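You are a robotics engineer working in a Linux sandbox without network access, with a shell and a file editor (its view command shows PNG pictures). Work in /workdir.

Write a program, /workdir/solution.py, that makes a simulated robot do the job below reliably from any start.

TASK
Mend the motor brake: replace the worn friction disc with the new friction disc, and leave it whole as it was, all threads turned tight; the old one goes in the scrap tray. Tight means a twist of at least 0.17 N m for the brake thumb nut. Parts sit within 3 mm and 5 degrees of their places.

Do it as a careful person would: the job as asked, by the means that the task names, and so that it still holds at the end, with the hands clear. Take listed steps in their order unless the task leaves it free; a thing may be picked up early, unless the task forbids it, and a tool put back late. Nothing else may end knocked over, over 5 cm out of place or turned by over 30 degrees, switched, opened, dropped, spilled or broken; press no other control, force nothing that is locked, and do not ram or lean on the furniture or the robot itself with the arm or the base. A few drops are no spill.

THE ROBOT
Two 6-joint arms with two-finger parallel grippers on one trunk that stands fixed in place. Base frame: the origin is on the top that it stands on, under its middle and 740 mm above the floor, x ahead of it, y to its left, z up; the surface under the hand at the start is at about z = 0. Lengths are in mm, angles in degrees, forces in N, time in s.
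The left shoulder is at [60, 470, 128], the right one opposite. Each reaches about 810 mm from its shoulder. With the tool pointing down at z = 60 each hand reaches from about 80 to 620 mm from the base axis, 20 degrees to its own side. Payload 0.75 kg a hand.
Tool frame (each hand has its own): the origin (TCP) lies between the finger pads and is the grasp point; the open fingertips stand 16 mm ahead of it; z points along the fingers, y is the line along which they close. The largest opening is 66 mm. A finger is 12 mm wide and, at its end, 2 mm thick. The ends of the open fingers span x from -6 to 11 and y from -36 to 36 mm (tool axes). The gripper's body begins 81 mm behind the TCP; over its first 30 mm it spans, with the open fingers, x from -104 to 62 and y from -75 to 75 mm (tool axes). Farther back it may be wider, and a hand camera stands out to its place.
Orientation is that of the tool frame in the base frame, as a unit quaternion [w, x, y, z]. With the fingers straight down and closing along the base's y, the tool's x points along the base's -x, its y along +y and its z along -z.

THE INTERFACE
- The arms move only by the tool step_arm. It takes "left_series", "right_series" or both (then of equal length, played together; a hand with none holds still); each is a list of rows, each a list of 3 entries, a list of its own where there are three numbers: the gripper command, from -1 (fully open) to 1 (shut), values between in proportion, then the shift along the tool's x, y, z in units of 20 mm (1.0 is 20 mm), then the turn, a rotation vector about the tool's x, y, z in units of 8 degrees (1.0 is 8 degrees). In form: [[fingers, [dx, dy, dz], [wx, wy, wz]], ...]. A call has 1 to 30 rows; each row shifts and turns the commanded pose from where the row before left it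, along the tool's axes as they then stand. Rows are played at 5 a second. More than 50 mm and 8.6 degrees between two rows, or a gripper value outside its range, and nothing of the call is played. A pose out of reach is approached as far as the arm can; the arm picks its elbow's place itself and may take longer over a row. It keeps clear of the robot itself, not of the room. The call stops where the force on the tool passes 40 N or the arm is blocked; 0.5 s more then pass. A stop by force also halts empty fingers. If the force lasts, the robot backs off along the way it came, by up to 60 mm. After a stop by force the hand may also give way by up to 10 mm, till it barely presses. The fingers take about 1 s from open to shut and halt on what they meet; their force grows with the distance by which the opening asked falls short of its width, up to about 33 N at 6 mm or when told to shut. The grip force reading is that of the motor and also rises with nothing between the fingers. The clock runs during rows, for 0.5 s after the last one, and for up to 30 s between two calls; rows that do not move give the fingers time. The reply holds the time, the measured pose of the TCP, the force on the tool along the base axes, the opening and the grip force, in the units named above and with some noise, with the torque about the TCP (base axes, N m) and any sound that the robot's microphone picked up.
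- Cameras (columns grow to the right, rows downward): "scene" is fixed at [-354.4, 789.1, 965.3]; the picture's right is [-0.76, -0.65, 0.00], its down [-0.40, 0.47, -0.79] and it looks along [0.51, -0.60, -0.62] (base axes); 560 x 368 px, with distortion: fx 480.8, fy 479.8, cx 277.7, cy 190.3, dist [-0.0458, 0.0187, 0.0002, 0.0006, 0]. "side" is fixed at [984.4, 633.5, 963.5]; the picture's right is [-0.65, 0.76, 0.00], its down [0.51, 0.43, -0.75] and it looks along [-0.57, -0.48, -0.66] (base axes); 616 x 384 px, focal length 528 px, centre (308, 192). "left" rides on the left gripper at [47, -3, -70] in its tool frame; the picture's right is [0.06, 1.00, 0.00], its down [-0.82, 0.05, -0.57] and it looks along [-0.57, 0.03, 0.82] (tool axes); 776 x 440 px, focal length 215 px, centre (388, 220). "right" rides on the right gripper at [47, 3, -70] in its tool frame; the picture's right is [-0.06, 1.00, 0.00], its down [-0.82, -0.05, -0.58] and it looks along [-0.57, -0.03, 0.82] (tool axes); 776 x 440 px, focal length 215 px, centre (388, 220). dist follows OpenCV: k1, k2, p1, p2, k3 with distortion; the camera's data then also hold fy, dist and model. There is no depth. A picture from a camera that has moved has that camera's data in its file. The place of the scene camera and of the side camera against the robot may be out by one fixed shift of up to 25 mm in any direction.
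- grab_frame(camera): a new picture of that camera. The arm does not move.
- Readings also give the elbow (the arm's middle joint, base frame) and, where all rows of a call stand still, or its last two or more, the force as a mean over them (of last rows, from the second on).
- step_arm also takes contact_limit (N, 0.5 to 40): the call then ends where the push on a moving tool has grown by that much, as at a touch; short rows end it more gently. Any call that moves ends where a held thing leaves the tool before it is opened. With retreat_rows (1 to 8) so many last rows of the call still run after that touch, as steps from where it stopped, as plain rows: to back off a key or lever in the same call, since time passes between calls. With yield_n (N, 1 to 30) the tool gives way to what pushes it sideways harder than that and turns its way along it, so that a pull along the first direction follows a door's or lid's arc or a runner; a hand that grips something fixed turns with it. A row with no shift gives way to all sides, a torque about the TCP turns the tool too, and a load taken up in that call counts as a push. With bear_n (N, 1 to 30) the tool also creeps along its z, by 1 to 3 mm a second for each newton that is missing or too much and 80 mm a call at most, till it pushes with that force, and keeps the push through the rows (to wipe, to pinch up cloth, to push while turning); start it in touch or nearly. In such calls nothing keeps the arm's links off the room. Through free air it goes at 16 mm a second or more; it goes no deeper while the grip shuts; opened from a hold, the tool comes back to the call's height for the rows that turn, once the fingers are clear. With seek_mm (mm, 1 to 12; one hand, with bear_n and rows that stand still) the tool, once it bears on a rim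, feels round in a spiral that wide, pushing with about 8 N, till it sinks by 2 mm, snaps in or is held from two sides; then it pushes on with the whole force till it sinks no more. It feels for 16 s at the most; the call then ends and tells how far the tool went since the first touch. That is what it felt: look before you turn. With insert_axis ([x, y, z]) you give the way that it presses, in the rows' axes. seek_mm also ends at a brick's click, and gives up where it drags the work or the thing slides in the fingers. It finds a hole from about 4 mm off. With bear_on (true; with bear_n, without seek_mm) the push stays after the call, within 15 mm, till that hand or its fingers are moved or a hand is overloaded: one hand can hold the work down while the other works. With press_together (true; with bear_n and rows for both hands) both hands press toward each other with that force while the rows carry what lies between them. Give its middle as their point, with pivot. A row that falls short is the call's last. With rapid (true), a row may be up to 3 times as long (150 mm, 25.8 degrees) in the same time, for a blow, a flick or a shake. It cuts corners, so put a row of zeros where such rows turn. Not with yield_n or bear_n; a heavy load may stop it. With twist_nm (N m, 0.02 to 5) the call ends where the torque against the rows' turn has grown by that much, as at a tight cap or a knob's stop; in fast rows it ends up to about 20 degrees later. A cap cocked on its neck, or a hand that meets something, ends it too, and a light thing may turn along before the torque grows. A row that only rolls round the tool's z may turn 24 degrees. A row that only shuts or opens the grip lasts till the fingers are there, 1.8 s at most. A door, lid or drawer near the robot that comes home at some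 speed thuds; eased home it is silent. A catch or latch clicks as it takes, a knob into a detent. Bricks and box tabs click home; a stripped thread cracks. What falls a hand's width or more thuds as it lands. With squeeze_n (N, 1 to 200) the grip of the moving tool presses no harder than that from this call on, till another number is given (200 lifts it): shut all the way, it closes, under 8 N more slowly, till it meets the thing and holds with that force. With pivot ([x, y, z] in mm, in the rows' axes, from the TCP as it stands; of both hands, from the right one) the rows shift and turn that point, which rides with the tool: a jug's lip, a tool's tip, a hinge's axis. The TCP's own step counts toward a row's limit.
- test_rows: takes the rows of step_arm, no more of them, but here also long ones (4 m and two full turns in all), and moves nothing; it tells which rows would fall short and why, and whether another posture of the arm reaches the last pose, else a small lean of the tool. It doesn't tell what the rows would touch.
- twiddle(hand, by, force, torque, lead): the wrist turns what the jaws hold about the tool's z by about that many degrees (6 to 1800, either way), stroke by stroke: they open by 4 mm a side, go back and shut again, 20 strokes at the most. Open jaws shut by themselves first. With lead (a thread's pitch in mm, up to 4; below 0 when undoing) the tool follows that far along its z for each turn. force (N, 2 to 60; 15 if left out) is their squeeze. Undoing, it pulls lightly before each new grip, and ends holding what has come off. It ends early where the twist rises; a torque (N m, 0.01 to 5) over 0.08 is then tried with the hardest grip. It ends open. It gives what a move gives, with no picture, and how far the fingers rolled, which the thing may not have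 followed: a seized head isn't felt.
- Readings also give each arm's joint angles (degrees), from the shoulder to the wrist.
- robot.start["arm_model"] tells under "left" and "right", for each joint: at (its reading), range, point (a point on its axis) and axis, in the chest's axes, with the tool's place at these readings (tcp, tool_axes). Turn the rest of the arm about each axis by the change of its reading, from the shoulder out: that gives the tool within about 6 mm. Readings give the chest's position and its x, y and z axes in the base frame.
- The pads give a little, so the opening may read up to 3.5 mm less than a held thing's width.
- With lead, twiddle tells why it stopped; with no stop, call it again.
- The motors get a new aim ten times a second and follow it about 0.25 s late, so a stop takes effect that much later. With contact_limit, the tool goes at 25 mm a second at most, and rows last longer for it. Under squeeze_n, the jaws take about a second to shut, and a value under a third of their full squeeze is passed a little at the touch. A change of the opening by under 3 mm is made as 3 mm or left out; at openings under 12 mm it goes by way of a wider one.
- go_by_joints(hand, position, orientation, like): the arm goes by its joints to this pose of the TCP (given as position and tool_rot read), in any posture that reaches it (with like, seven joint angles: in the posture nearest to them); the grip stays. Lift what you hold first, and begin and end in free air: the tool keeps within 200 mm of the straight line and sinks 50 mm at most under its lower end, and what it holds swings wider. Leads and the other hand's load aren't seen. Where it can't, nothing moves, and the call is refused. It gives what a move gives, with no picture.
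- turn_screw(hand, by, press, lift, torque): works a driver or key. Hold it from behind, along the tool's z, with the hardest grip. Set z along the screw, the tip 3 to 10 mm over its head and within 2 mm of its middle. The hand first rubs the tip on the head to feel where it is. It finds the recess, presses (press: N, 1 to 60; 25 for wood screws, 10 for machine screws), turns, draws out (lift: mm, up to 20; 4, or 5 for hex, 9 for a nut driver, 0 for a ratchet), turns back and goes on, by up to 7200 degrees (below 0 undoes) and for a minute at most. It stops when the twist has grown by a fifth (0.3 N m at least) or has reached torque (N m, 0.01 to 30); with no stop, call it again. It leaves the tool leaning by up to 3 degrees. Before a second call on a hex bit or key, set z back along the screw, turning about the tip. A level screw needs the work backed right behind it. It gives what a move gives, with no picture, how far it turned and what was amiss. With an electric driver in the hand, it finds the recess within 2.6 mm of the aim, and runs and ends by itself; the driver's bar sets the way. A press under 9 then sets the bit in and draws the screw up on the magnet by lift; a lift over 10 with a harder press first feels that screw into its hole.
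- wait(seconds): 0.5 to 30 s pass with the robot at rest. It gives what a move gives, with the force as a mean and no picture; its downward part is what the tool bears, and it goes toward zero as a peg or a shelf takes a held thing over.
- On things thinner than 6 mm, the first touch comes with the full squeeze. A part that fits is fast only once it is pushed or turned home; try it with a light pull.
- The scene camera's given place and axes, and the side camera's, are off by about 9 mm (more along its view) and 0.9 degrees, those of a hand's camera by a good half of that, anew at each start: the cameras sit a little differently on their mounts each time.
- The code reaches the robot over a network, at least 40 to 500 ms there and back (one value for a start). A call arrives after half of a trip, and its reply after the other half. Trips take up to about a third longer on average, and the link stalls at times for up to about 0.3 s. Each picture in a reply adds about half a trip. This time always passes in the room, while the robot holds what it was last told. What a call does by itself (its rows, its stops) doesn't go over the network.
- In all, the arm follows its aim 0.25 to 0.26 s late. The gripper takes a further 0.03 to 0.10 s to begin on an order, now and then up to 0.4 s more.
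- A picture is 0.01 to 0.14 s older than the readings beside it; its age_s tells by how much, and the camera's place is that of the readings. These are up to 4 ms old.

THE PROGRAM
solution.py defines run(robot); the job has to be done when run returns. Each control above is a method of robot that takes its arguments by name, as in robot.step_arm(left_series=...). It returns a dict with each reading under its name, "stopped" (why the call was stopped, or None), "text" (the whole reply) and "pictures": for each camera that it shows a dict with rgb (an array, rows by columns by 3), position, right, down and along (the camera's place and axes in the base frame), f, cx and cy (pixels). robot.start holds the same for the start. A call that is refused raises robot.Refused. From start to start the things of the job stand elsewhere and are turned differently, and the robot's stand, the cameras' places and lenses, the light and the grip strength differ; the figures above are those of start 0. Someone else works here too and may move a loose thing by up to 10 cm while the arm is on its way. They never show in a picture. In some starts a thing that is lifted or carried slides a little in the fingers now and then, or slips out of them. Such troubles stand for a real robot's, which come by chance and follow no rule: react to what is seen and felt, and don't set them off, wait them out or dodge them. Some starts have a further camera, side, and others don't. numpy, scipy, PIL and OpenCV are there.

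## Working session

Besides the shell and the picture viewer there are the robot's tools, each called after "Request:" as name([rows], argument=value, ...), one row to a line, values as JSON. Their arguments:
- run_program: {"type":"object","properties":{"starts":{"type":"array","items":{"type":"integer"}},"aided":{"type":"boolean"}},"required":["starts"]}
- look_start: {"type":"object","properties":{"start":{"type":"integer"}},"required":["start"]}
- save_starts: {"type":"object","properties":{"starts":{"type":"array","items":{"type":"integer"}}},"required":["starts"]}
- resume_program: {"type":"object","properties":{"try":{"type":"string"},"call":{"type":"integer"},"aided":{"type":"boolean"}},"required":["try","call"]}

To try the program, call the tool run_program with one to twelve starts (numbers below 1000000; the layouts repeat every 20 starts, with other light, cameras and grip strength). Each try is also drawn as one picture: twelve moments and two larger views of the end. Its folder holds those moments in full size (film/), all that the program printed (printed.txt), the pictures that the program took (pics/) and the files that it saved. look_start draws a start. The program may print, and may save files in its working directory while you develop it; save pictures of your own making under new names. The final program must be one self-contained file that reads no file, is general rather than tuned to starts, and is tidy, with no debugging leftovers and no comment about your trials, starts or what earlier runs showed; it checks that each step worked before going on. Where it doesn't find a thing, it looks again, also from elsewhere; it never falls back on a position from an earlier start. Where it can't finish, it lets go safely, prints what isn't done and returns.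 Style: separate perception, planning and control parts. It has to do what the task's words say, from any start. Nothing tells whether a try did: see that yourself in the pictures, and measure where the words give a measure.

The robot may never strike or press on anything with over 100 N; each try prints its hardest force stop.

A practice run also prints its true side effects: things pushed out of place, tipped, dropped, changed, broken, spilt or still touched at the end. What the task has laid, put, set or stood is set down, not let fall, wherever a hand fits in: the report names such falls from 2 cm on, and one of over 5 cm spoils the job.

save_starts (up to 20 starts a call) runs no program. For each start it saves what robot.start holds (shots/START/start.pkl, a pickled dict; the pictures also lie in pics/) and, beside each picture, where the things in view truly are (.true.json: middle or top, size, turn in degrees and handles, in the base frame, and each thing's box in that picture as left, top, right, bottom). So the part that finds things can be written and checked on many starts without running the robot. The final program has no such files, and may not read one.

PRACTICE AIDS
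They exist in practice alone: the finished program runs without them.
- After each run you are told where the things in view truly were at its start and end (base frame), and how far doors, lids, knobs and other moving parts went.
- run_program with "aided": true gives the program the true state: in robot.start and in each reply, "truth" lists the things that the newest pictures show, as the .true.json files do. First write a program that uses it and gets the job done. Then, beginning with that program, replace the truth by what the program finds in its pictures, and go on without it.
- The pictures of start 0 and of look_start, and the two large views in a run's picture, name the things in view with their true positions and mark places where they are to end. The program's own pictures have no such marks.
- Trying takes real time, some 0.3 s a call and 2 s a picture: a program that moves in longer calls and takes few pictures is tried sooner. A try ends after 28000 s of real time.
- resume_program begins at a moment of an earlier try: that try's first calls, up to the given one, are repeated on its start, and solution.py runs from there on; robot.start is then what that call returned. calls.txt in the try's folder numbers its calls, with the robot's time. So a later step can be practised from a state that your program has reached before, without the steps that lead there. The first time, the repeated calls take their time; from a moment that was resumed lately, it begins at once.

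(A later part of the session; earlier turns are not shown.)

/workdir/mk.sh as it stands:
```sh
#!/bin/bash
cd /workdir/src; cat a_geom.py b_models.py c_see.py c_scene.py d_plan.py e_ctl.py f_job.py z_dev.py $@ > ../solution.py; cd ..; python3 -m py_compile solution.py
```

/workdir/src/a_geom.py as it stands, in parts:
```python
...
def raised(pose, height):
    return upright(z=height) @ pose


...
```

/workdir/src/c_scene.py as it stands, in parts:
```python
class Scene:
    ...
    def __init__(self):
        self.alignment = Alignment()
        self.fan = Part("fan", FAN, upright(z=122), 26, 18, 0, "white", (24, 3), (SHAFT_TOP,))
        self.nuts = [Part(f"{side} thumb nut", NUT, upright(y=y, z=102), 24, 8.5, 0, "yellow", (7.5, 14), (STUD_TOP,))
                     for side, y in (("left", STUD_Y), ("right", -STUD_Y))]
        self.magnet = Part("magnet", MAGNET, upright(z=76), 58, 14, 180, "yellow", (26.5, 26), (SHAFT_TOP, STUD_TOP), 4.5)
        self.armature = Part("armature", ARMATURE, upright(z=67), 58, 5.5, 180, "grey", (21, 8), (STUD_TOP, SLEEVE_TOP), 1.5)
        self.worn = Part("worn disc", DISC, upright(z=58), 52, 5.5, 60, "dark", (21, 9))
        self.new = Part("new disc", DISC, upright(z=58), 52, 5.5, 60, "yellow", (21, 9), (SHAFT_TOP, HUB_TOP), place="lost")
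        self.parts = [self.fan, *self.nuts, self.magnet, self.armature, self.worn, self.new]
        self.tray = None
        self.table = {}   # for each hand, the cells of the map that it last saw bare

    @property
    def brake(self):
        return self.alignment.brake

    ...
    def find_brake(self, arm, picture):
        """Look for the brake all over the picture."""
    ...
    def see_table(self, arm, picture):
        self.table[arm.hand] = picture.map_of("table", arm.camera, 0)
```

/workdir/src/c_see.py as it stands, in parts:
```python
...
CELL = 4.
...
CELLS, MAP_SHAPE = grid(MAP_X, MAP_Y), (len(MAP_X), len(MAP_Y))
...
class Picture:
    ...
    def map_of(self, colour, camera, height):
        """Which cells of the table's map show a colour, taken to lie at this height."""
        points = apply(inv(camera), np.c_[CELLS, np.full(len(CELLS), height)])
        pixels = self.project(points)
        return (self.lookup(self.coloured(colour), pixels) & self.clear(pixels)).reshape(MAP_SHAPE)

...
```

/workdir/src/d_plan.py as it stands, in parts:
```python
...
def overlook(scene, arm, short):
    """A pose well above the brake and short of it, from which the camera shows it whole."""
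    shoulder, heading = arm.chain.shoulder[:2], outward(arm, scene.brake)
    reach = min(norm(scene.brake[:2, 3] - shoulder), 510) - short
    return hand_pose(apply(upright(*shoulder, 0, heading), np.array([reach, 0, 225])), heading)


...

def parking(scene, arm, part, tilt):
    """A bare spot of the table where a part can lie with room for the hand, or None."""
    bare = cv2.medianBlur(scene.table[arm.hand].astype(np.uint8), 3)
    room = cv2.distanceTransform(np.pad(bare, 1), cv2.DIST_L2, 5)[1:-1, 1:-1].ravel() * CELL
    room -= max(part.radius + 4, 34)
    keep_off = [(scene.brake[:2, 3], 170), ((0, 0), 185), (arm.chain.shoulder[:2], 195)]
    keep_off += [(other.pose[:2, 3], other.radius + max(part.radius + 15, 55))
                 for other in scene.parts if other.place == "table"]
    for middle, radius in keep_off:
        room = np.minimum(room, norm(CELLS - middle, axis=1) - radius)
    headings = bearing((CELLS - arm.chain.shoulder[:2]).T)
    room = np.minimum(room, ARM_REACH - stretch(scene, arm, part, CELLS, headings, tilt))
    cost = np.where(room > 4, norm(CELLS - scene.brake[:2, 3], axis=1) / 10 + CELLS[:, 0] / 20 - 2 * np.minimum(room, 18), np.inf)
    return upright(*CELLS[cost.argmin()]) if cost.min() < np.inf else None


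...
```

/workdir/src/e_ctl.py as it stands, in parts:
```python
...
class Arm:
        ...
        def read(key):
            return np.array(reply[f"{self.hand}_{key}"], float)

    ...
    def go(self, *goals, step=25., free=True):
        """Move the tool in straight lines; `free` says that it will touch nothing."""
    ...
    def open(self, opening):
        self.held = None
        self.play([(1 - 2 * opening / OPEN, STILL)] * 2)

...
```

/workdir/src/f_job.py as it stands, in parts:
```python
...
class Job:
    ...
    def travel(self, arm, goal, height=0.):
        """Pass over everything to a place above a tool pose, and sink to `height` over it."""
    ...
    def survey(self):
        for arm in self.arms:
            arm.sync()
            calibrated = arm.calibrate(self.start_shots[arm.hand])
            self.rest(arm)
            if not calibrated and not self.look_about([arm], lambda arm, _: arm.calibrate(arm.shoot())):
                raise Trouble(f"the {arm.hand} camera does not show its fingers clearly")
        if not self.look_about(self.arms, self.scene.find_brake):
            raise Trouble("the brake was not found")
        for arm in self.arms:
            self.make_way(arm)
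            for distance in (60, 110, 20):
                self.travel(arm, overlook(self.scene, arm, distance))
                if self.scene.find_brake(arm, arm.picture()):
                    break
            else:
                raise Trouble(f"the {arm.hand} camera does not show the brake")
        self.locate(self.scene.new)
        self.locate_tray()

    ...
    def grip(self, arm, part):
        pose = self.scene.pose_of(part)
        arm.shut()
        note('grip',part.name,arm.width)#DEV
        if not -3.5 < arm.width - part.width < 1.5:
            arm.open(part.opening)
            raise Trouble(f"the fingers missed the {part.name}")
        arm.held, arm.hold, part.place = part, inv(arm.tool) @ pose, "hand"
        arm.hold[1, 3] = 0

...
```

Request:
run_program(starts=[21,27,26,36,25,39], aided=true)

```text
start 21: the program ran to its end; ended at 664 s after 304 calls; force stops 0; side effects: bk disc is still touched; picture: runs/014_start21/film.png
truly, at the start (base frame, mm): new friction disc middle [300.0, 201.0, 17.0], turned -71.0 degrees; brake armature middle [295.0, 0.0, 71.0], turned -90.0 degrees; brake magnet middle [295.0, 0.0, 89.0], turned -90.0 degrees; brake thumb nut middle [295.0, 41.0, 109.0], turned -90.0 degrees; brake thumb nut middle [295.0, -41.0, 109.0], turned -90.0 degrees; white brake fan middle [295.0, 0.0, 138.0], turned -90.0 degrees; worn friction disc middle [295.0, 0.0, 63.0], turned -90.0 degrees; scrap top [295.0, -250.0, 5.0], turned -90.0 degrees; scrap tray middle [295.0, -250.0, 18.0], turned -90.0 degrees; brake leaflet middle [519.0, 102.0, 133.0], turned -95.0 degrees
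truly, at the end (base frame, mm): new friction disc middle [295.0, 0.0, 152.0], turned -89.0 degrees; brake armature middle [417.0, -396.0, 4.0], turned -173.0 degrees; brake magnet middle [478.0, -216.0, 13.0], turned -172.0 degrees; brake thumb nut middle [172.0, 144.0, 7.0], turned -100.0 degrees; brake thumb nut middle [181.0, -149.0, 7.0], turned -132.0 degrees; white brake fan middle [277.0, -415.0, 16.0], turned -166.0 degrees; worn friction disc middle [293.0, -252.0, 10.0], turned -147.0 degrees; scrap top [296.0, -251.0, 5.0], turned -90.0 degrees; brake leaflet middle [519.0, 102.0, 133.0], turned -95.0 degrees; scrap tray middle [296.0, -251.0, 18.0], turned -90.0 degrees
the magnet has left the fingers; trying again
^^^^^^^^^^^^^^^^^^^^
  File "solution.py", line 1278, in put_on
    self.lead_past(arm, edge - part.seat[2, 3])
    ~~~~~~~~~~~~~~^^^^^^^^^^^^^^^^^^^^^^^^^^^^^
  File "solution.py", line 1264, in lead_past
    arm.go(self.seat_goal(arm, edge + 3), step=4, free=self.lift(arm) > edge + 1)
    ~~~~~~^^^^^^^^^^^^^^^^^^^^^^^^^^^^^^^^^^^^^^^^^^^^^^^^^^^^^^^^^^^^^^^^^^^^^^^
  File "solution.py", line 927, in go
    self.follow(aims + aims[-1:] * 2 + [joints + lead] * free)
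                                       ~~~~~~~~~~~~~~~~^~~~~~
TypeError: can't multiply sequence by non-int of type 'numpy.bool'

start 27: the program ran to its end; ended at 706 s after 317 calls; force stops 0; side effects: bk disc is still touched; picture: runs/014_start27/film.png
truly, at the start (base frame, mm): new friction disc middle [202.0, 303.0, 17.0], turned -76.0 degrees; brake armature middle [195.0, 100.0, 71.0], turned -90.0 degrees; brake magnet middle [195.0, 100.0, 89.0], turned -90.0 degrees; brake thumb nut middle [195.0, 59.0, 109.0], turned -90.0 degrees; white brake fan middle [195.0, 100.0, 138.0], turned -90.0 degrees; worn friction disc middle [195.0, 100.0, 63.0], turned -90.0 degrees; scrap top [195.0, -150.0, 5.0], turned -90.0 degrees; brake leaflet middle [428.0, 245.0, 133.0], turned -106.0 degrees; hex nut middle [515.0, -503.0, 11.0], turned -80.0 degrees; slot nut middle [515.0, -378.0, 15.0], turned -80.0 degrees; slot nut middle [535.0, -424.0, 15.0], turned -53.0 degrees; hex nut middle [535.0, -549.0, 11.0], turned -53.0 degrees; parts bin middle [565.0, -525.0, 40.0], turned -90.0 degrees; parts bin middle [565.0, -400.0, 40.0], turned -90.0 degrees; hex nut middle [575.0, -513.0, 11.0], turned -68.0 degrees; slot nut middle [575.0, -388.0, 15.0], turned -68.0 degrees
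truly, at the end (base frame, mm): new friction disc middle [196.0, 98.0, 156.0], turned -88.0 degrees; brake armature middle [342.0, -256.0, 4.0], turned -142.0 degrees; brake magnet middle [217.0, -308.0, 13.0], turned -134.0 degrees; brake thumb nut middle [285.0, 260.0, 7.0], turned -69.0 degrees; brake thumb nut middle [320.0, -41.0, 7.0], turned -139.0 degrees; white brake fan middle [262.0, 409.0, 16.0], turned -18.0 degrees; worn friction disc middle [194.0, -144.0, 10.0], turned -112.0 degrees; scrap top [195.0, -148.0, 5.0], turned -90.0 degrees; scrap tray middle [195.0, -148.0, 18.0], turned -90.0 degrees; brake leaflet middle [443.0, 259.0, 133.0], turned -104.0 degrees; slot nut middle [515.0, -378.0, 15.0], turned -80.0 degrees; slot nut middle [535.0, -424.0, 15.0], turned -53.0 degrees; parts bin middle [565.0, -400.0, 40.0], turned -90.0 degrees; hex nut middle [515.0, -503.0, 11.0], turned -80.0 degrees
^^^^^^^^^^^^^^^^^^^^
  File "solution.py", line 1278, in put_on
    self.lead_past(arm, edge - part.seat[2, 3])
    ~~~~~~~~~~~~~~^^^^^^^^^^^^^^^^^^^^^^^^^^^^^
  File "solution.py", line 1264, in lead_past
    arm.go(self.seat_goal(arm, edge + 3), step=4, free=self.lift(arm) > edge + 1)
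    ~~~~~~^^^^^^^^^^^^^^^^^^^^^^^^^^^^^^^^^^^^^^^^^^^^^^^^^^^^^^^^^^^^^^^^^^^^^^^
  File "solution.py", line 927, in go
    self.follow(aims + aims[-1:] * 2 + [joints + lead] * free)
                                       ~~~~~~~~~~~~~~~~^~~~~~
TypeError: can't multiply sequence by non-int of type 'numpy.bool'

start 26: the program ran to its end; ended at 573 s after 295 calls; force stops 0; side effects: bk disc is still touched; picture: runs/014_start26/film.png
truly, at the start (base frame, mm): new friction disc middle [301.0, 147.0, 17.0], turned -75.0 degrees; brake armature middle [295.0, -50.0, 71.0], turned -90.0 degrees; brake magnet middle [295.0, -50.0, 89.0], turned -90.0 degrees; brake thumb nut middle [295.0, -9.0, 109.0], turned -90.0 degrees; brake thumb nut middle [295.0, -91.0, 109.0], turned -90.0 degrees; white brake fan middle [295.0, -50.0, 138.0], turned -90.0 degrees; scrap top [295.0, -300.0, 5.0], turned -90.0 degrees; scrap tray middle [295.0, -300.0, 18.0], turned -90.0 degrees; brake leaflet middle [507.0, 184.0, 133.0], turned -96.0 degrees
truly, at the end (base frame, mm): new friction disc middle [296.0, -49.0, 155.0], turned -89.0 degrees; brake armature middle [193.0, 243.0, 4.0], turned -59.0 degrees; brake magnet middle [272.0, -456.0, 13.0], turned -176.0 degrees; brake thumb nut middle [181.0, -295.0, 7.0], turned -153.0 degrees; brake thumb nut middle [428.0, -253.0, 7.0], turned -180.0 degrees; white brake fan middle [172.0, -175.0, 16.0], turned -111.0 degrees; worn friction disc middle [290.0, -289.0, 10.0], turned -143.0 degrees; scrap top [293.0, -293.0, 5.0], turned -90.0 degrees; scrap tray middle [293.0, -293.0, 18.0], turned -90.0 degrees; brake leaflet middle [507.0, 184.0, 133.0], turned -96.0 degrees
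^^^^^^^^^^^^^^^^^^^^
  File "solution.py", line 1278, in put_on
    self.lead_past(arm, edge - part.seat[2, 3])
    ~~~~~~~~~~~~~~^^^^^^^^^^^^^^^^^^^^^^^^^^^^^
  File "solution.py", line 1264, in lead_past
    arm.go(self.seat_goal(arm, edge + 3), step=4, free=self.lift(arm) > edge + 1)
    ~~~~~~^^^^^^^^^^^^^^^^^^^^^^^^^^^^^^^^^^^^^^^^^^^^^^^^^^^^^^^^^^^^^^^^^^^^^^^
  File "solution.py", line 927, in go
    self.follow(aims + aims[-1:] * 2 + [joints + lead] * free)
                                       ~~~~~~~~~~~~~~~~^~~~~~
TypeError: can't multiply sequence by non-int of type 'numpy.bool'

start 36: the program ran to its end; ended at 663 s after 312 calls; force stops 0; side effects: bk disc is still touched; picture: runs/014_start36/film.png
truly, at the start (base frame, mm): new friction disc middle [292.0, 308.0, 17.0], turned -74.0 degrees; brake armature middle [295.0, 100.0, 71.0], turned -90.0 degrees; brake magnet middle [295.0, 100.0, 89.0], turned -90.0 degrees; brake thumb nut middle [295.0, 141.0, 109.0], turned -90.0 degrees; brake thumb nut middle [295.0, 59.0, 109.0], turned -90.0 degrees; white brake fan middle [295.0, 100.0, 138.0], turned -90.0 degrees; worn friction disc middle [295.0, 100.0, 63.0], turned -90.0 degrees; scrap top [295.0, -150.0, 5.0], turned -90.0 degrees; brake leaflet middle [562.0, 161.0, 133.0], turned -99.0 degrees; hex nut middle [615.0, -503.0, 11.0], turned -80.0 degrees
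truly, at the end (base frame, mm): new friction disc middle [295.0, 101.0, 152.0], turned -150.0 degrees; brake armature middle [198.0, -292.0, 4.0], turned -128.0 degrees; brake magnet middle [408.0, 359.0, 13.0], turned -18.0 degrees; brake thumb nut middle [184.0, 252.0, 7.0], turned -96.0 degrees; brake thumb nut middle [391.0, 263.0, 7.0], turned -64.0 degrees; white brake fan middle [270.0, 419.0, 16.0], turned -13.0 degrees; worn friction disc middle [301.0, -150.0, 10.0], turned -133.0 degrees; scrap top [296.0, -149.0, 5.0], turned -90.0 degrees; brake leaflet middle [562.0, 161.0, 133.0], turned -99.0 degrees; scrap tray middle [296.0, -149.0, 18.0], turned -90.0 degrees
the magnet has left the fingers; trying again
^^^^^^^^^^^^^^^^^^^^
  File "solution.py", line 1278, in put_on
    self.lead_past(arm, edge - part.seat[2, 3])
    ~~~~~~~~~~~~~~^^^^^^^^^^^^^^^^^^^^^^^^^^^^^
  File "solution.py", line 1264, in lead_past
    arm.go(self.seat_goal(arm, edge + 3), step=4, free=self.lift(arm) > edge + 1)
    ~~~~~~^^^^^^^^^^^^^^^^^^^^^^^^^^^^^^^^^^^^^^^^^^^^^^^^^^^^^^^^^^^^^^^^^^^^^^^
  File "solution.py", line 927, in go
    self.follow(aims + aims[-1:] * 2 + [joints + lead] * free)
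                                       ~~~~~~~~~~~~~~~~^~~~~~
TypeError: can't multiply sequence by non-int of type 'numpy.bool'

start 25: the program ran to its end; ended at 572 s after 289 calls; force stops 0; side effects: bk disc is still touched; picture: runs/014_start25/film.png
truly, at the start (base frame, mm): new friction disc middle [242.0, 249.0, 17.0], turned -75.0 degrees; brake armature middle [245.0, 50.0, 71.0], turned -90.0 degrees; brake magnet middle [245.0, 50.0, 89.0], turned -90.0 degrees; brake thumb nut middle [245.0, 91.0, 109.0], turned -90.0 degrees; brake thumb nut middle [245.0, 9.0, 109.0], turned -90.0 degrees; white brake fan middle [245.0, 50.0, 138.0], turned -90.0 degrees; worn friction disc middle [245.0, 50.0, 63.0], turned -90.0 degrees; scrap top [245.0, -200.0, 5.0], turned -90.0 degrees; brake leaflet middle [540.0, 161.0, 133.0], turned -110.0 degrees; scrap tray middle [245.0, -200.0, 18.0], turned -90.0 degrees
truly, at the end (base frame, mm): new friction disc middle [246.0, 49.0, 154.0], turned -90.0 degrees; brake armature middle [419.0, 381.0, 4.0], turned -14.0 degrees; brake magnet middle [281.0, 447.0, 13.0], turned -6.0 degrees; brake thumb nut middle [243.0, 347.0, 7.0], turned -56.0 degrees; brake thumb nut middle [326.0, 371.0, 7.0], turned -47.0 degrees; white brake fan middle [367.0, 255.0, 16.0], turned -35.0 degrees; worn friction disc middle [243.0, -194.0, 10.0], turned -122.0 degrees; scrap top [244.0, -199.0, 5.0], turned -90.0 degrees; scrap tray middle [244.0, -199.0, 18.0], turned -90.0 degrees; brake leaflet middle [540.0, 161.0, 133.0], turned -110.0 degrees
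^^^^^^^^^^^^^^^^^^^^
  File "solution.py", line 1278, in put_on
    self.lead_past(arm, edge - part.seat[2, 3])
    ~~~~~~~~~~~~~~^^^^^^^^^^^^^^^^^^^^^^^^^^^^^
  File "solution.py", line 1264, in lead_past
    arm.go(self.seat_goal(arm, edge + 3), step=4, free=self.lift(arm) > edge + 1)
    ~~~~~~^^^^^^^^^^^^^^^^^^^^^^^^^^^^^^^^^^^^^^^^^^^^^^^^^^^^^^^^^^^^^^^^^^^^^^^
  File "solution.py", line 927, in go
    self.follow(aims + aims[-1:] * 2 + [joints + lead] * free)
                                       ~~~~~~~~~~~~~~~~^~~~~~
TypeError: can't multiply sequence by non-int of type 'numpy.bool'

start 39: the program ran to its end; ended at 621 s after 307 calls; force stops 0; side effects: bk disc is still touched; picture: runs/014_start39/film.png
truly, at the start (base frame, mm): new friction disc middle [195.0, 200.0, 17.0], turned -76.0 degrees; brake armature middle [195.0, 0.0, 71.0], turned -90.0 degrees; brake magnet middle [195.0, 0.0, 89.0], turned -90.0 degrees; brake thumb nut middle [195.0, 41.0, 109.0], turned -90.0 degrees; brake thumb nut middle [195.0, -41.0, 109.0], turned -90.0 degrees; white brake fan middle [195.0, 0.0, 138.0], turned -90.0 degrees; scrap top [195.0, -250.0, 5.0], turned -90.0 degrees; scrap tray middle [195.0, -250.0, 18.0], turned -90.0 degrees; brake leaflet middle [516.0, 127.0, 133.0], turned -102.0 degrees
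truly, at the end (base frame, mm): new friction disc middle [194.0, 0.0, 150.0], turned -90.0 degrees; brake armature middle [309.0, 254.0, 4.0], turned -42.0 degrees; brake magnet middle [364.0, -381.0, 13.0], turned -163.0 degrees; brake thumb nut middle [180.0, 296.0, 7.0], turned -81.0 degrees; brake thumb nut middle [264.0, -389.0, 7.0], turned -179.0 degrees; white brake fan middle [347.0, -244.0, 16.0], turned -145.0 degrees; worn friction disc middle [189.0, -241.0, 10.0], turned -121.0 degrees; scrap top [189.0, -246.0, 5.0], turned -90.0 degrees; scrap tray middle [189.0, -246.0, 18.0], turned -90.0 degrees; brake leaflet middle [516.0, 127.0, 133.0], turned -102.0 degrees; slot nut middle [515.0, -478.0, 15.0], turned -80.0 degrees
^^^^^^^^^^^^^^^^^^^^
  File "solution.py", line 1278, in put_on
    self.lead_past(arm, edge - part.seat[2, 3])
    ~~~~~~~~~~~~~~^^^^^^^^^^^^^^^^^^^^^^^^^^^^^
  File "solution.py", line 1264, in lead_past
    arm.go(self.seat_goal(arm, edge + 3), step=4, free=self.lift(arm) > edge + 1)
    ~~~~~~^^^^^^^^^^^^^^^^^^^^^^^^^^^^^^^^^^^^^^^^^^^^^^^^^^^^^^^^^^^^^^^^^^^^^^^
  File "solution.py", line 927, in go
    self.follow(aims + aims[-1:] * 2 + [joints + lead] * free)
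                                       ~~~~~~~~~~~~~~~~^~~~~~
TypeError: can't multiply sequence by non-int of type 'numpy.bool'
```

```bash
cd /workdir; for d in runs/014_*; do echo == $d; grep  "MARK\|TROUBLE\|STOPPED\|TEXT\|Error\|twists\|tight\|check" $d/notes.txt | cut -c1-200; done
```

```text
== runs/014_start21
22|45 TEXT heard: pop
34|68 MARK set_aside fan cpu 5
121|273 MARK set_aside left thumb nut cpu 7
224|505 MARK set_aside right thumb nut cpu 8
240|541 STOPPED stopped in row 24 (right hand): the held thing left the tool; the commanded pose is now the measured one
240|541 TEXT heard: thud
240|541 TROUBLE the magnet has left the fingers
240|541 MARK trouble cpu 8
248|555 MARK set_aside magnet cpu 9
268|594 MARK set_aside armature cpu 9
291|637 MARK scrap worn disc cpu 10
TypeError: can't multiply sequence by non-int of type 'numpy.bool'
== runs/014_start25
23|42 TEXT heard: pop
36|62 MARK set_aside fan cpu 5
123|247 MARK set_aside left thumb nut cpu 7
212|436 MARK set_aside right thumb nut cpu 8
234|475 MARK set_aside magnet cpu 8
255|512 MARK set_aside armature cpu 9
276|548 MARK scrap worn disc cpu 10
TypeError: can't multiply sequence by non-int of type 'numpy.bool'
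== runs/014_start26
23|41 TEXT heard: pop
34|58 MARK set_aside fan cpu 6
125|248 MARK set_aside left thumb nut cpu 7
216|437 MARK set_aside right thumb nut cpu 8
236|472 MARK set_aside magnet cpu 9
258|509 MARK set_aside armature cpu 9
281|548 MARK scrap worn disc cpu 11
TypeError: can't multiply sequence by non-int of type 'numpy.bool'
== runs/014_start27
22|48 TEXT heard: pop
33|70 MARK set_aside fan cpu 6
128|293 MARK set_aside left thumb nut cpu 7
234|536 MARK set_aside right thumb nut cpu 8
257|583 MARK set_aside magnet cpu 9
280|630 MARK set_aside armature cpu 9
303|675 MARK scrap worn disc cpu 11
TypeError: can't multiply sequence by non-int of type 'numpy.bool'
== runs/014_start36
27|52 TEXT heard: pop
38|72 MARK set_aside fan cpu 5
124|270 MARK set_aside left thumb nut cpu 6
210|470 MARK set_aside right thumb nut cpu 8
221|493 STOPPED stopped in row 9 (left hand): the held thing left the tool; the commanded pose is now the measured one
221|493 TROUBLE the magnet has left the fingers
221|493 MARK trouble cpu 8
251|546 MARK set_aside magnet cpu 9
273|588 MARK set_aside armature cpu 10
295|630 MARK scrap worn disc cpu 12
TypeError: can't multiply sequence by non-int of type 'numpy.bool'
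== runs/014_start39
22|42 TEXT heard: pop
33|61 MARK set_aside fan cpu 5
130|266 MARK set_aside left thumb nut cpu 7
223|473 MARK set_aside right thumb nut cpu 8
243|509 MARK set_aside magnet cpu 9
270|554 MARK set_aside armature cpu 9
294|597 MARK scrap worn disc cpu 11
TypeError: can't multiply sequence by non-int of type 'numpy.bool'
```

```bash
cd /workdir; sed -i 's/\[joints + lead\] \* free)/([joints + lead] if free else []))/' src/e_ctl.py; awk -F'|' '$1>=225 && $1<=249' runs/014_start21/notes.txt | cut -c1-170; echo; awk -F'|' '$1>=211 && $1<=251' runs/014_start36/notes.txt | cut -c1-170
```

```text
226|510 pic 20 right [ 224.1  -319.85  300.38]
228|515 pic 21 right [295.96  -7.73 175.85]
228|515 look right 0.90 [ 0.81  0.29 -0.18  0.03 -0.    0.05] off [-1.65 -0.89  0.91  1.44  1.01  5.57] [297.93  -6.28  -0.59]
230|518 pic 22 right [296.89  -5.69 125.25]
230|518 look right 0.83 [-1.15 -0.67 -0.18 -0.09  0.04 -0.07] off [-1.57 -1.09  1.29  1.44  0.93  5.72] [297.18  -6.62  -0.68]
232|522 settle [-0.64  0.29 -2.64 -0.22  0.26  0.12]
233|523 settle [-0.63  0.69 -1.24 -0.14  0.24  0.13]
234|525 settle [ 0.83 -0.25  0.04 -0.44 -0.08 -0.24]
235|527 settle [-0.93  0.34 -0.2  -0.23  0.51  0.25]
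236|528 settle [ 0.43 -0.32 -0.33 -0.41  0.16 -0.11]
237|530 grip magnet 57.70
238|534 lifted 4.67 [-11.5 -21.5 -13.2]
239|534 pic 23 right [296.62  -5.96 187.55]
239|534 held magnet 0.95 [ 0.72 -0.14 -0.82  0.35  0.29 -0.01]
239|534 look right 0.94 [ 0.24  0.07  0.08  0.03 -0.05  0.01] off [-1.58 -1.09  1.27  1.41  0.9   5.7 ] [297.23  -6.59  -0.67]
240|541 STOPPED stopped in row 24 (right hand): the held thing left the tool; the commanded pose is now the measured one
240|541 TEXT heard: thud
240|541 TROUBLE the magnet has left the fingers
240|541 MARK trouble cpu 8
248|555 pic 24 right [ 225.89 -320.58  299.18]
248|555 match magnet 1.00 1.00 [24.99  4.32 -2.29 -0.13 -0.01 97.6 ]
248|555 MARK set_aside magnet cpu 9
249|555 pic 25 right [ 225.9  -320.5   299.28]

212|474 pic 20 left [225.28 320.04 299.42]
214|480 pic 21 left [290.53  96.56 173.8 ]
214|480 look left 0.88 [-0.6   0.2   0.2  -0.02 -0.07 -0.05] off [-1.06 -0.05 -0.51  3.58  1.53 -1.04] [291.07  96.52  -0.11]
216|482 pic 22 left [290.22  96.81 130.68]
216|482 look left 0.81 [ 0.13  0.17 -0.1   0.03 -0.06  0.01] off [-1.06 -0.07 -0.46  3.51  1.5  -1.01] [291.05  96.54  -0.11]
218|486 settle [-0.14  0.32 -2.11 -0.06  0.17 -0.23]
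219|488 settle [0.2  0.25 0.29 0.16 0.17 0.31]
220|490 grip magnet 57.80
221|493 STOPPED stopped in row 9 (left hand): the held thing left the tool; the commanded pose is now the measured one
221|493 TROUBLE the magnet has left the fingers
221|493 MARK trouble cpu 8
229|503 pic 23 left [290.57  95.29 173.74]
229|503 look left 0.73 [ 0.02 -0.16  0.06 -0.07 -0.    0.02] off [-1.07 -0.08 -0.46  3.55  1.45 -1.  ] [291.04  96.55  -0.11]
229|503 on brake magnet 0.00 0.95 1.00 [-0.05  0.24 -0.35  0.14 -0.36 -0.06]
229|503 on brake magnet 4.00 0.93 1.00 [-0.07  0.29 -0.21  0.2  -0.34 -0.02]
229|503 on brake magnet 8.00 0.92 1.00 [-0.08  0.34 -0.1   0.27 -0.33 -0.05]
229|503 on brake magnet 12.00 0.47 1.00 [-0.27 -0.06  4.35 -0.93 -0.24  0.23]
229|503 on brake magnet 16.00 0.29 0.54 [-0.61  0.23 13.53 -0.27 -0.42  0.07]
229|503 on brake magnet 20.00 0.31 0.46 [-0.71  0.21 17.44 -0.26 -0.65 -0.63]
229|503 on brake magnet 24.00 0.24 0.42 [-0.5  -0.32 25.28  0.25 -0.43 -0.06]
229|503 on brake magnet 28.00 0.22 0.25 [ 0.51 -0.45 28.08  0.3   0.46  1.25]
229|503 on brake magnet 32.00 0.27 0.25 [-0.4  -0.   32.41 -0.07 -0.31 -1.2 ]
229|503 on brake magnet 36.00 0.26 0.17 [ 0.02 -0.25 35.4  -0.04 -0.17 -0.  ]
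229|503 on brake magnet 40.00 0.23 0.12 [-0.22 -0.15 40.63  0.23 -0.18  0.64]
229|503 on brake magnet 44.00 0.22 0.12 [-0.33  0.09 46.51 -0.15 -0.33  0.82]
229|503 on brake magnet 48.00 0.23 0.12 [-0.26  0.1  47.48 -0.01 -0.39  0.7 ]
229|503 on brake magnet 52.00 0.22 0.12 [-0.22 -0.07 50.99  0.21 -0.18  0.89]
229|503 on brake magnet 56.00 0.18 0.08 [-0.2   0.2  56.12 -0.06 -0.22  1.04]
229|503 on brake magnet 60.00 0.13 0.12 [ 0.04 -0.21 60.47  0.31  0.07 -0.42]
229|503 on brake magnet 64.00 0.14 0.17 [-0.22 -0.02 63.65  0.17 -0.28  0.12]
231|508 pic 24 left [225.44 318.62 299.69]
233|513 pic 25 left [290.16  94.88 172.54]
233|513 look left 0.87 [ 0.37 -0.17  0.2   0.04  0.06  0.01] off [-1.11  0.03 -0.66  3.57  1.6  -1.04] [291.03  96.56  -0.11]
235|516 pic 26 left [291.59  94.59 130.38]
235|516 look left 0.79 [-0.46  0.26 -0.08  0.06  0.03  0.03] off [-1.07 -0.01 -0.58  3.57  1.63 -0.97] [290.92  96.66  -0.1 ]
237|520 settle [-0.2  -0.91 -0.22 -0.01  0.22 -0.02]
238|521 settle [ 0.02 -0.01 -0.26  0.21  0.16 -0.07]
239|523 grip magnet 57.80
240|527 lifted 1.68 [  1.6  -1.4 -10.7]
241|527 pic 27 left [290.76  95.91 183.95]
241|527 held magnet 0.95 [-0.8   0.08 -0.53 -0.2   0.08 -0.03]
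241|527 look left 0.93 [ 0.08 -0.08 -0.25 -0.01 -0.02 -0.03] off [-1.07 -0.   -0.54  3.56  1.56 -1.  ] [290.88  96.69  -0.1 ]
244|536 put [ 0.46 -0.42  1.8  -0.37 -0.84 -0.18] [ 7.3 -2.9 -0.8]
245|538 put [ 1.93 -0.26  0.94 -0.18 -0.72 -0.07] [-10.7   2.7   0.7]
246|540 put [ 2.34 -0.46  0.79 -0.12 -0.79 -0.18] [ 3.3 -0.9  7.2]
251|546 pic 28 left [406.96 354.75  75.2 ]
251|546 match magnet 0.93 1.00 [-0.27 -0.31  0.56 -0.11 -0.24 -0.11]
251|546 MARK set_aside magnet cpu 9
```

View /workdir/runs/014_start27/film.png

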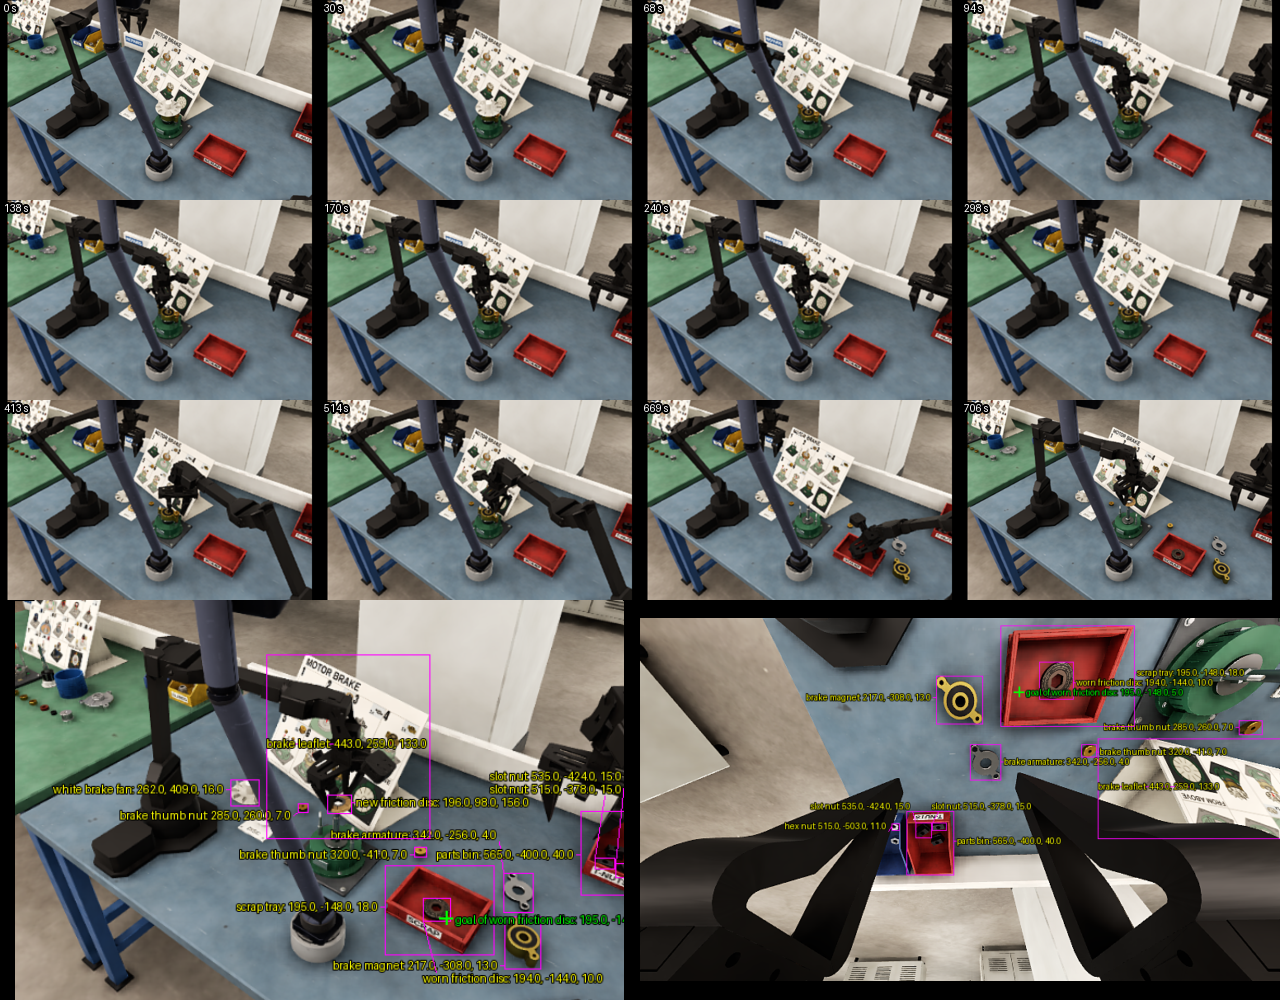

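```bash
cd /workdir; python3 - <<'EOF'
def edit(p,*pairs):
    s=open(p).read()
    for a,b in pairs:
        assert a in s,(p,a)
        s=s.replace(a,b)
    open(p,'w').write(s)
edit('src/c_scene.py',('''        self.table = {}   # for each hand, the cells of the map that it last saw bare
''','''        self.table = {}   # for each hand, the cells of the map that it last saw bare
        self.tall = np.zeros(MAP_SHAPE, bool)   # cells behind things that may stand in the way of the hand's body
'''),('''        self.table[arm.hand] = picture.map_of("table", arm.camera, 0)
''','''        self.table[arm.hand] = picture.map_of("table", arm.camera, 0)
        neutral = cv2.medianBlur(picture.map_of("grey", arm.camera, 0).astype(np.uint8), 3)
        _, patches, sizes, _ = cv2.connectedComponentsWithStats(neutral * (norm(CELLS - self.brake[:2, 3], axis=1) > 120).reshape(MAP_SHAPE))
        self.tall |= (patches > 0) & (sizes[patches, 2:4].max(-1) * CELL > 170)
'''))
edit('src/d_plan.py',('''    bare = cv2.medianBlur(scene.table[arm.hand].astype(np.uint8), 3)
    room = cv2.distanceTransform(np.pad(bare, 1), cv2.DIST_L2, 5)[1:-1, 1:-1].ravel() * CELL
    room -= max(part.radius + 4, 34)
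''','''    bare = np.pad(cv2.medianBlur(scene.table[arm.hand].astype(np.uint8), 3), 1)
    room = np.minimum(distances(bare)[1:-1, 1:-1] - max(part.radius + 4, 34), distances(~scene.tall) - 72).ravel()
'''),('''def parking(''','''def distances(cells):
    """For each cell of a map, the distance to the nearest one that is not set."""
    return cv2.distanceTransform(cells.astype(np.uint8), cv2.DIST_L2, 5) * CELL


def parking('''))
edit('src/f_job.py',('''                self.travel(arm, overlook(self.scene, arm, distance))
                if self.scene.find_brake(arm, arm.picture()):
                    break
''','''                self.travel(arm, overlook(self.scene, arm, distance))
                picture = arm.picture()
                if self.scene.find_brake(arm, picture):
                    self.scene.see_table(arm, picture)
                    break
'''),('''        arm.open(part.opening)
        arm.go(raised(arm.tool, height), step=10, free=False)''','''        arm.open(part.width + 6 if place == "tray" else part.opening)
        arm.go(raised(arm.tool, height), step=10, free=False)'''))
EOF
./mk.sh
cat > sm.sh <<'EOF'
#!/bin/bash
for d in /workdir/runs/$1_*; do echo == $(basename $d); grep  "TROUBLE\|STOPPED\|TEXT\|Error\|twists\|tight \|check\|fast" $d/notes.txt | grep -v "MARK\|heard: pop" | cut -c1-150; tail -1 $d/notes.txt | cut -c1-100; done
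EOF
chmod +x sm.sh
```

```text
(no output)
```

Request:
run_program(starts=[21,27,26,36,25,39], aided=true)

```text
start 21: the program ran to its end; ended at 4045 s after 1851 calls; force stops 0; side effects: none; picture: runs/015_start21/film.png
truly, at the start (base frame, mm): new friction disc middle [300.0, 201.0, 17.0], turned -71.0 degrees; brake armature middle [295.0, 0.0, 71.0], turned -90.0 degrees; brake magnet middle [295.0, 0.0, 89.0], turned -90.0 degrees; brake thumb nut middle [295.0, 41.0, 109.0], turned -90.0 degrees; brake thumb nut middle [295.0, -41.0, 109.0], turned -90.0 degrees; white brake fan middle [295.0, 0.0, 138.0], turned -90.0 degrees; worn friction disc middle [295.0, 0.0, 63.0], turned -90.0 degrees; scrap top [295.0, -250.0, 5.0], turned -90.0 degrees; scrap tray middle [295.0, -250.0, 18.0], turned -90.0 degrees; brake leaflet middle [519.0, 102.0, 133.0], turned -95.0 degrees
truly, at the end (base frame, mm): new friction disc middle [295.0, 0.0, 63.0], turned -90.0 degrees; brake armature middle [295.0, 1.0, 71.0], turned -90.0 degrees; brake magnet middle [295.0, 1.0, 89.0], turned -90.0 degrees; brake thumb nut middle [295.0, 40.0, 109.0], turned 86.0 degrees; brake thumb nut middle [295.0, -41.0, 109.0], turned -119.0 degrees; white brake fan middle [278.0, -415.0, 16.0], turned -171.0 degrees; worn friction disc middle [293.0, -245.0, 10.0], turned -136.0 degrees; scrap top [295.0, -250.0, 5.0], turned -90.0 degrees; brake leaflet middle [519.0, 102.0, 133.0], turned -95.0 degrees; scrap tray middle [295.0, -250.0, 18.0], turned -90.0 degrees
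the left thumb nut has left the fingers; trying again
the left thumb nut is not where it was; trying again
the left thumb nut is not where it was; trying again
the fingers missed the left thumb nut; trying again
the left thumb nut is not tight on the magnet; trying again
the left thumb nut is not tight on the magnet; trying again
the left thumb nut is not tight on the magnet; trying again
the left thumb nut is not tight on the magnet; trying again
the left thumb nut is not tight on the magnet
Traceback (most recent call last):
  File "solution.py", line 1464, in run
    try:MAIN(Spy(robot))
        ~~~~^^^^^^^^^^^^
  File "solution.py", line 1418, in run
    Job(robot).mend()
    ~~~~~~~~~~~~~~~^^
  File "solution.py", line 1412, in mend
    self.attempt(step, part)
    ~~~~~~~~~~~~^^^^^^^^^^^^
  File "solution.py", line 1391, in attempt
    step(part)
    ~~~~^^^^^^
  File "solution.py", line 1247, in tighten
    raise Trouble(f"the {nut.name} is not tight on the magnet")
<run_path>.Trouble: the left thumb nut is not tight on the magnet

start 27: the program ran to its end; ended at 109 s after 68 calls; force stops 0; side effects: none; picture: runs/015_start27/film.png
truly, at the start (base frame, mm): new friction disc middle [202.0, 303.0, 17.0], turned -76.0 degrees; brake armature middle [195.0, 100.0, 71.0], turned -90.0 degrees; brake magnet middle [195.0, 100.0, 89.0], turned -90.0 degrees; brake thumb nut middle [195.0, 59.0, 109.0], turned -90.0 degrees; white brake fan middle [195.0, 100.0, 138.0], turned -90.0 degrees; worn friction disc middle [195.0, 100.0, 63.0], turned -90.0 degrees; scrap top [195.0, -150.0, 5.0], turned -90.0 degrees; brake leaflet middle [428.0, 245.0, 133.0], turned -106.0 degrees; hex nut middle [515.0, -503.0, 11.0], turned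 -80.0 degrees; slot nut middle [515.0, -378.0, 15.0], turned -80.0 degrees; slot nut middle [535.0, -424.0, 15.0], turned -53.0 degrees; hex nut middle [535.0, -549.0, 11.0], turned -53.0 degrees; parts bin middle [565.0, -525.0, 40.0], turned -90.0 degrees; parts bin middle [565.0, -400.0, 40.0], turned -90.0 degrees; hex nut middle [575.0, -513.0, 11.0], turned -68.0 degrees; slot nut middle [575.0, -388.0, 15.0], turned -68.0 degrees
truly, at the end (base frame, mm): new friction disc middle [202.0, 303.0, 17.0], turned -76.0 degrees; brake armature middle [195.0, 100.0, 71.0], turned -90.0 degrees; brake magnet middle [195.0, 100.0, 89.0], turned -90.0 degrees; brake thumb nut middle [195.0, 141.0, 109.0], turned -90.0 degrees; brake thumb nut middle [195.0, 59.0, 109.0], turned -90.0 degrees; white brake fan middle [270.0, 441.0, 16.0], turned -4.0 degrees; worn friction disc middle [195.0, 100.0, 63.0], turned -90.0 degrees; scrap top [195.0, -150.0, 5.0], turned -90.0 degrees; brake leaflet middle [428.0, 245.0, 133.0], turned -106.0 degrees; scrap tray middle [195.0, -150.0, 18.0], turned -90.0 degrees; slot nut middle [515.0, -378.0, 15.0], turned -80.0 degrees; slot nut middle [535.0, -424.0, 15.0], turned -53.0 degrees
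the right arm cannot reach [196. 136. 172.]; trying again
the right arm cannot reach [196. 136. 172.]; trying again
the right arm cannot reach [196. 136. 172.]; trying again
the right arm cannot reach [196. 136. 172.]; trying again
the right arm cannot reach [196. 136. 172.]; trying again
the right arm cannot reach [196. 136. 172.]
 = self.reach_onto_brake(arm, nut, 0)
  File "solution.py", line 1111, in reach_onto_brake
    self.travel(arm, scene.pose_of(part) @ grasp, height)
    ~~~~~~~~~~~^^^^^^^^^^^^^^^^^^^^^^^^^^^^^^^^^^^^^^^^^^
  File "solution.py", line 1007, in travel
    arm.go(*ways, step=22 if arm.held else 32)
    ~~~~~~^^^^^^^^^^^^^^^^^^^^^^^^^^^^^^^^^^^^
  File "solution.py", line 927, in go
    route = self.route(goals, step)
  File "solution.py", line 918, in route
    raise Trouble(f"the {self.hand} arm cannot reach {goal[:3, 3].round()}")
<run_path>.Trouble: the right arm cannot reach [196. 136. 172.]

start 26: the program ran to its end; ended at 692 s after 370 calls; force stops 0; side effects: none; picture: runs/015_start26/film.png
truly, at the start (base frame, mm): new friction disc middle [301.0, 147.0, 17.0], turned -75.0 degrees; brake armature middle [295.0, -50.0, 71.0], turned -90.0 degrees; brake magnet middle [295.0, -50.0, 89.0], turned -90.0 degrees; brake thumb nut middle [295.0, -9.0, 109.0], turned -90.0 degrees; brake thumb nut middle [295.0, -91.0, 109.0], turned -90.0 degrees; white brake fan middle [295.0, -50.0, 138.0], turned -90.0 degrees; scrap top [295.0, -300.0, 5.0], turned -90.0 degrees; scrap tray middle [295.0, -300.0, 18.0], turned -90.0 degrees; brake leaflet middle [507.0, 184.0, 133.0], turned -96.0 degrees
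truly, at the end (base frame, mm): new friction disc middle [295.0, -50.0, 63.0], turned -90.0 degrees; brake armature middle [325.0, 286.0, 4.0], turned -34.0 degrees; brake magnet middle [189.0, 259.0, 13.0], turned -58.0 degrees; brake thumb nut middle [181.0, -295.0, 7.0], turned -151.0 degrees; brake thumb nut middle [273.0, -445.0, 7.0], turned 155.0 degrees; white brake fan middle [171.0, -178.0, 16.0], turned -111.0 degrees; worn friction disc middle [290.0, -294.0, 10.0], turned -143.0 degrees; scrap top [295.0, -300.0, 5.0], turned -90.0 degrees; brake leaflet middle [507.0, 184.0, 133.0], turned -96.0 degrees; scrap tray middle [295.0, -300.0, 18.0], turned -90.0 degrees
the armature is not where it was; trying again
the armature is not where it was; trying again
the armature is not where it was; trying again
the armature is not where it was; trying again
the armature is not where it was; trying again
the armature is not where it was
  File "solution.py", line 1391, in attempt
    step(part)
    ~~~~^^^^^^
  File "solution.py", line 1372, in refit
    self.put_on(self.fetch(part, self.scene.brake @ part.seat))
                ~~~~~~~~~~^^^^^^^^^^^^^^^^^^^^^^^^^^^^^^^^^^^^
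  File "solution.py", line 1354, in fetch
    (self.take_off if part.place == "brake" else self.pick_up)(arm, part, tilt)
    ~~~~~~~~~~~~~~~~~~~~~~~~~~~~~~~~~~~~~~~~~~~~~~~~~~~~~~~~~~^^^^^^^^^^^^^^^^^
  File "solution.py", line 1152, in pick_up
    raise Trouble(f"the {part.name} is not where it was")
<run_path>.Trouble: the armature is not where it was

start 36: the program ran to its end; ended at 1392 s after 655 calls; force stops 0; side effects: none; picture: runs/015_start36/film.png
truly, at the start (base frame, mm): new friction disc middle [292.0, 308.0, 17.0], turned -74.0 degrees; brake armature middle [295.0, 100.0, 71.0], turned -90.0 degrees; brake magnet middle [295.0, 100.0, 89.0], turned -90.0 degrees; brake thumb nut middle [295.0, 141.0, 109.0], turned -90.0 degrees; brake thumb nut middle [295.0, 59.0, 109.0], turned -90.0 degrees; white brake fan middle [295.0, 100.0, 138.0], turned -90.0 degrees; worn friction disc middle [295.0, 100.0, 63.0], turned -90.0 degrees; scrap top [295.0, -150.0, 5.0], turned -90.0 degrees; brake leaflet middle [562.0, 161.0, 133.0], turned -99.0 degrees; hex nut middle [615.0, -503.0, 11.0], turned -80.0 degrees
truly, at the end (base frame, mm): new friction disc middle [295.0, 100.0, 63.0], turned -150.0 degrees; brake armature middle [295.0, 100.0, 71.0], turned -90.0 degrees; brake magnet middle [295.0, 99.0, 89.0], turned -90.0 degrees; brake thumb nut middle [295.0, 59.0, 109.0], turned 170.0 degrees; white brake fan middle [295.0, 100.0, 138.0], turned -85.0 degrees; worn friction disc middle [292.0, -146.0, 10.0], turned -128.0 degrees; scrap top [294.0, -148.0, 5.0], turned -90.0 degrees; scrap tray middle [294.0, -148.0, 18.0], turned -90.0 degrees; brake leaflet middle [562.0, 161.0, 133.0], turned -99.0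 degrees
the right thumb nut is not where it was; trying again
the left thumb nut is not where it was; trying again

start 25: the program ran to its end; ended at 1275 s after 666 calls; force stops 0; side effects: none; picture: runs/015_start25/film.png
truly, at the start (base frame, mm): new friction disc middle [242.0, 249.0, 17.0], turned -75.0 degrees; brake armature middle [245.0, 50.0, 71.0], turned -90.0 degrees; brake magnet middle [245.0, 50.0, 89.0], turned -90.0 degrees; brake thumb nut middle [245.0, 91.0, 109.0], turned -90.0 degrees; brake thumb nut middle [245.0, 9.0, 109.0], turned -90.0 degrees; white brake fan middle [245.0, 50.0, 138.0], turned -90.0 degrees; worn friction disc middle [245.0, 50.0, 63.0], turned -90.0 degrees; scrap top [245.0, -200.0, 5.0], turned -90.0 degrees; brake leaflet middle [540.0, 161.0, 133.0], turned -110.0 degrees; scrap tray middle [245.0, -200.0, 18.0], turned -90.0 degrees
truly, at the end (base frame, mm): new friction disc middle [245.0, 50.0, 63.0], turned -90.0 degrees; brake armature middle [245.0, 50.0, 71.0], turned -90.0 degrees; brake magnet middle [245.0, 50.0, 89.0], turned -90.0 degrees; brake thumb nut middle [245.0, 91.0, 109.0], turned -132.0 degrees; brake thumb nut middle [245.0, 9.0, 109.0], turned -179.0 degrees; white brake fan middle [245.0, 50.0, 138.0], turned -90.0 degrees; worn friction disc middle [244.0, -193.0, 10.0], turned -122.0 degrees; scrap top [245.0, -199.0, 5.0], turned -90.0 degrees; scrap tray middle [245.0, -199.0, 18.0], turned -90.0 degrees; brake leaflet middle [540.0, 161.0, 133.0], turned -110.0 degrees

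start 39: the program ran to its end; ended at 1388 s after 694 calls; force stops 0; side effects: none; picture: runs/015_start39/film.png
truly, at the start (base frame, mm): new friction disc middle [195.0, 200.0, 17.0], turned -76.0 degrees; brake armature middle [195.0, 0.0, 71.0], turned -90.0 degrees; brake magnet middle [195.0, 0.0, 89.0], turned -90.0 degrees; brake thumb nut middle [195.0, 41.0, 109.0], turned -90.0 degrees; brake thumb nut middle [195.0, -41.0, 109.0], turned -90.0 degrees; white brake fan middle [195.0, 0.0, 138.0], turned -90.0 degrees; scrap top [195.0, -250.0, 5.0], turned -90.0 degrees; scrap tray middle [195.0, -250.0, 18.0], turned -90.0 degrees; brake leaflet middle [516.0, 127.0, 133.0], turned -102.0 degrees
truly, at the end (base frame, mm): new friction disc middle [195.0, 0.0, 63.0], turned -90.0 degrees; brake armature middle [195.0, 0.0, 71.0], turned -90.0 degrees; brake magnet middle [195.0, 1.0, 89.0], turned -90.0 degrees; brake thumb nut middle [195.0, 41.0, 109.0], turned 166.0 degrees; brake thumb nut middle [195.0, -41.0, 109.0], turned -109.0 degrees; white brake fan middle [195.0, 0.0, 138.0], turned -85.0 degrees; worn friction disc middle [196.0, -245.0, 10.0], turned -121.0 degrees; scrap top [198.0, -252.0, 5.0], turned -90.0 degrees; scrap tray middle [198.0, -252.0, 18.0], turned -90.0 degrees; brake leaflet middle [516.0, 127.0, 133.0], turned -102.0 degrees; slot nut middle [515.0, -478.0, 15.0], turned -80.0 degrees
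the fan does not reach its seat; trying again
```

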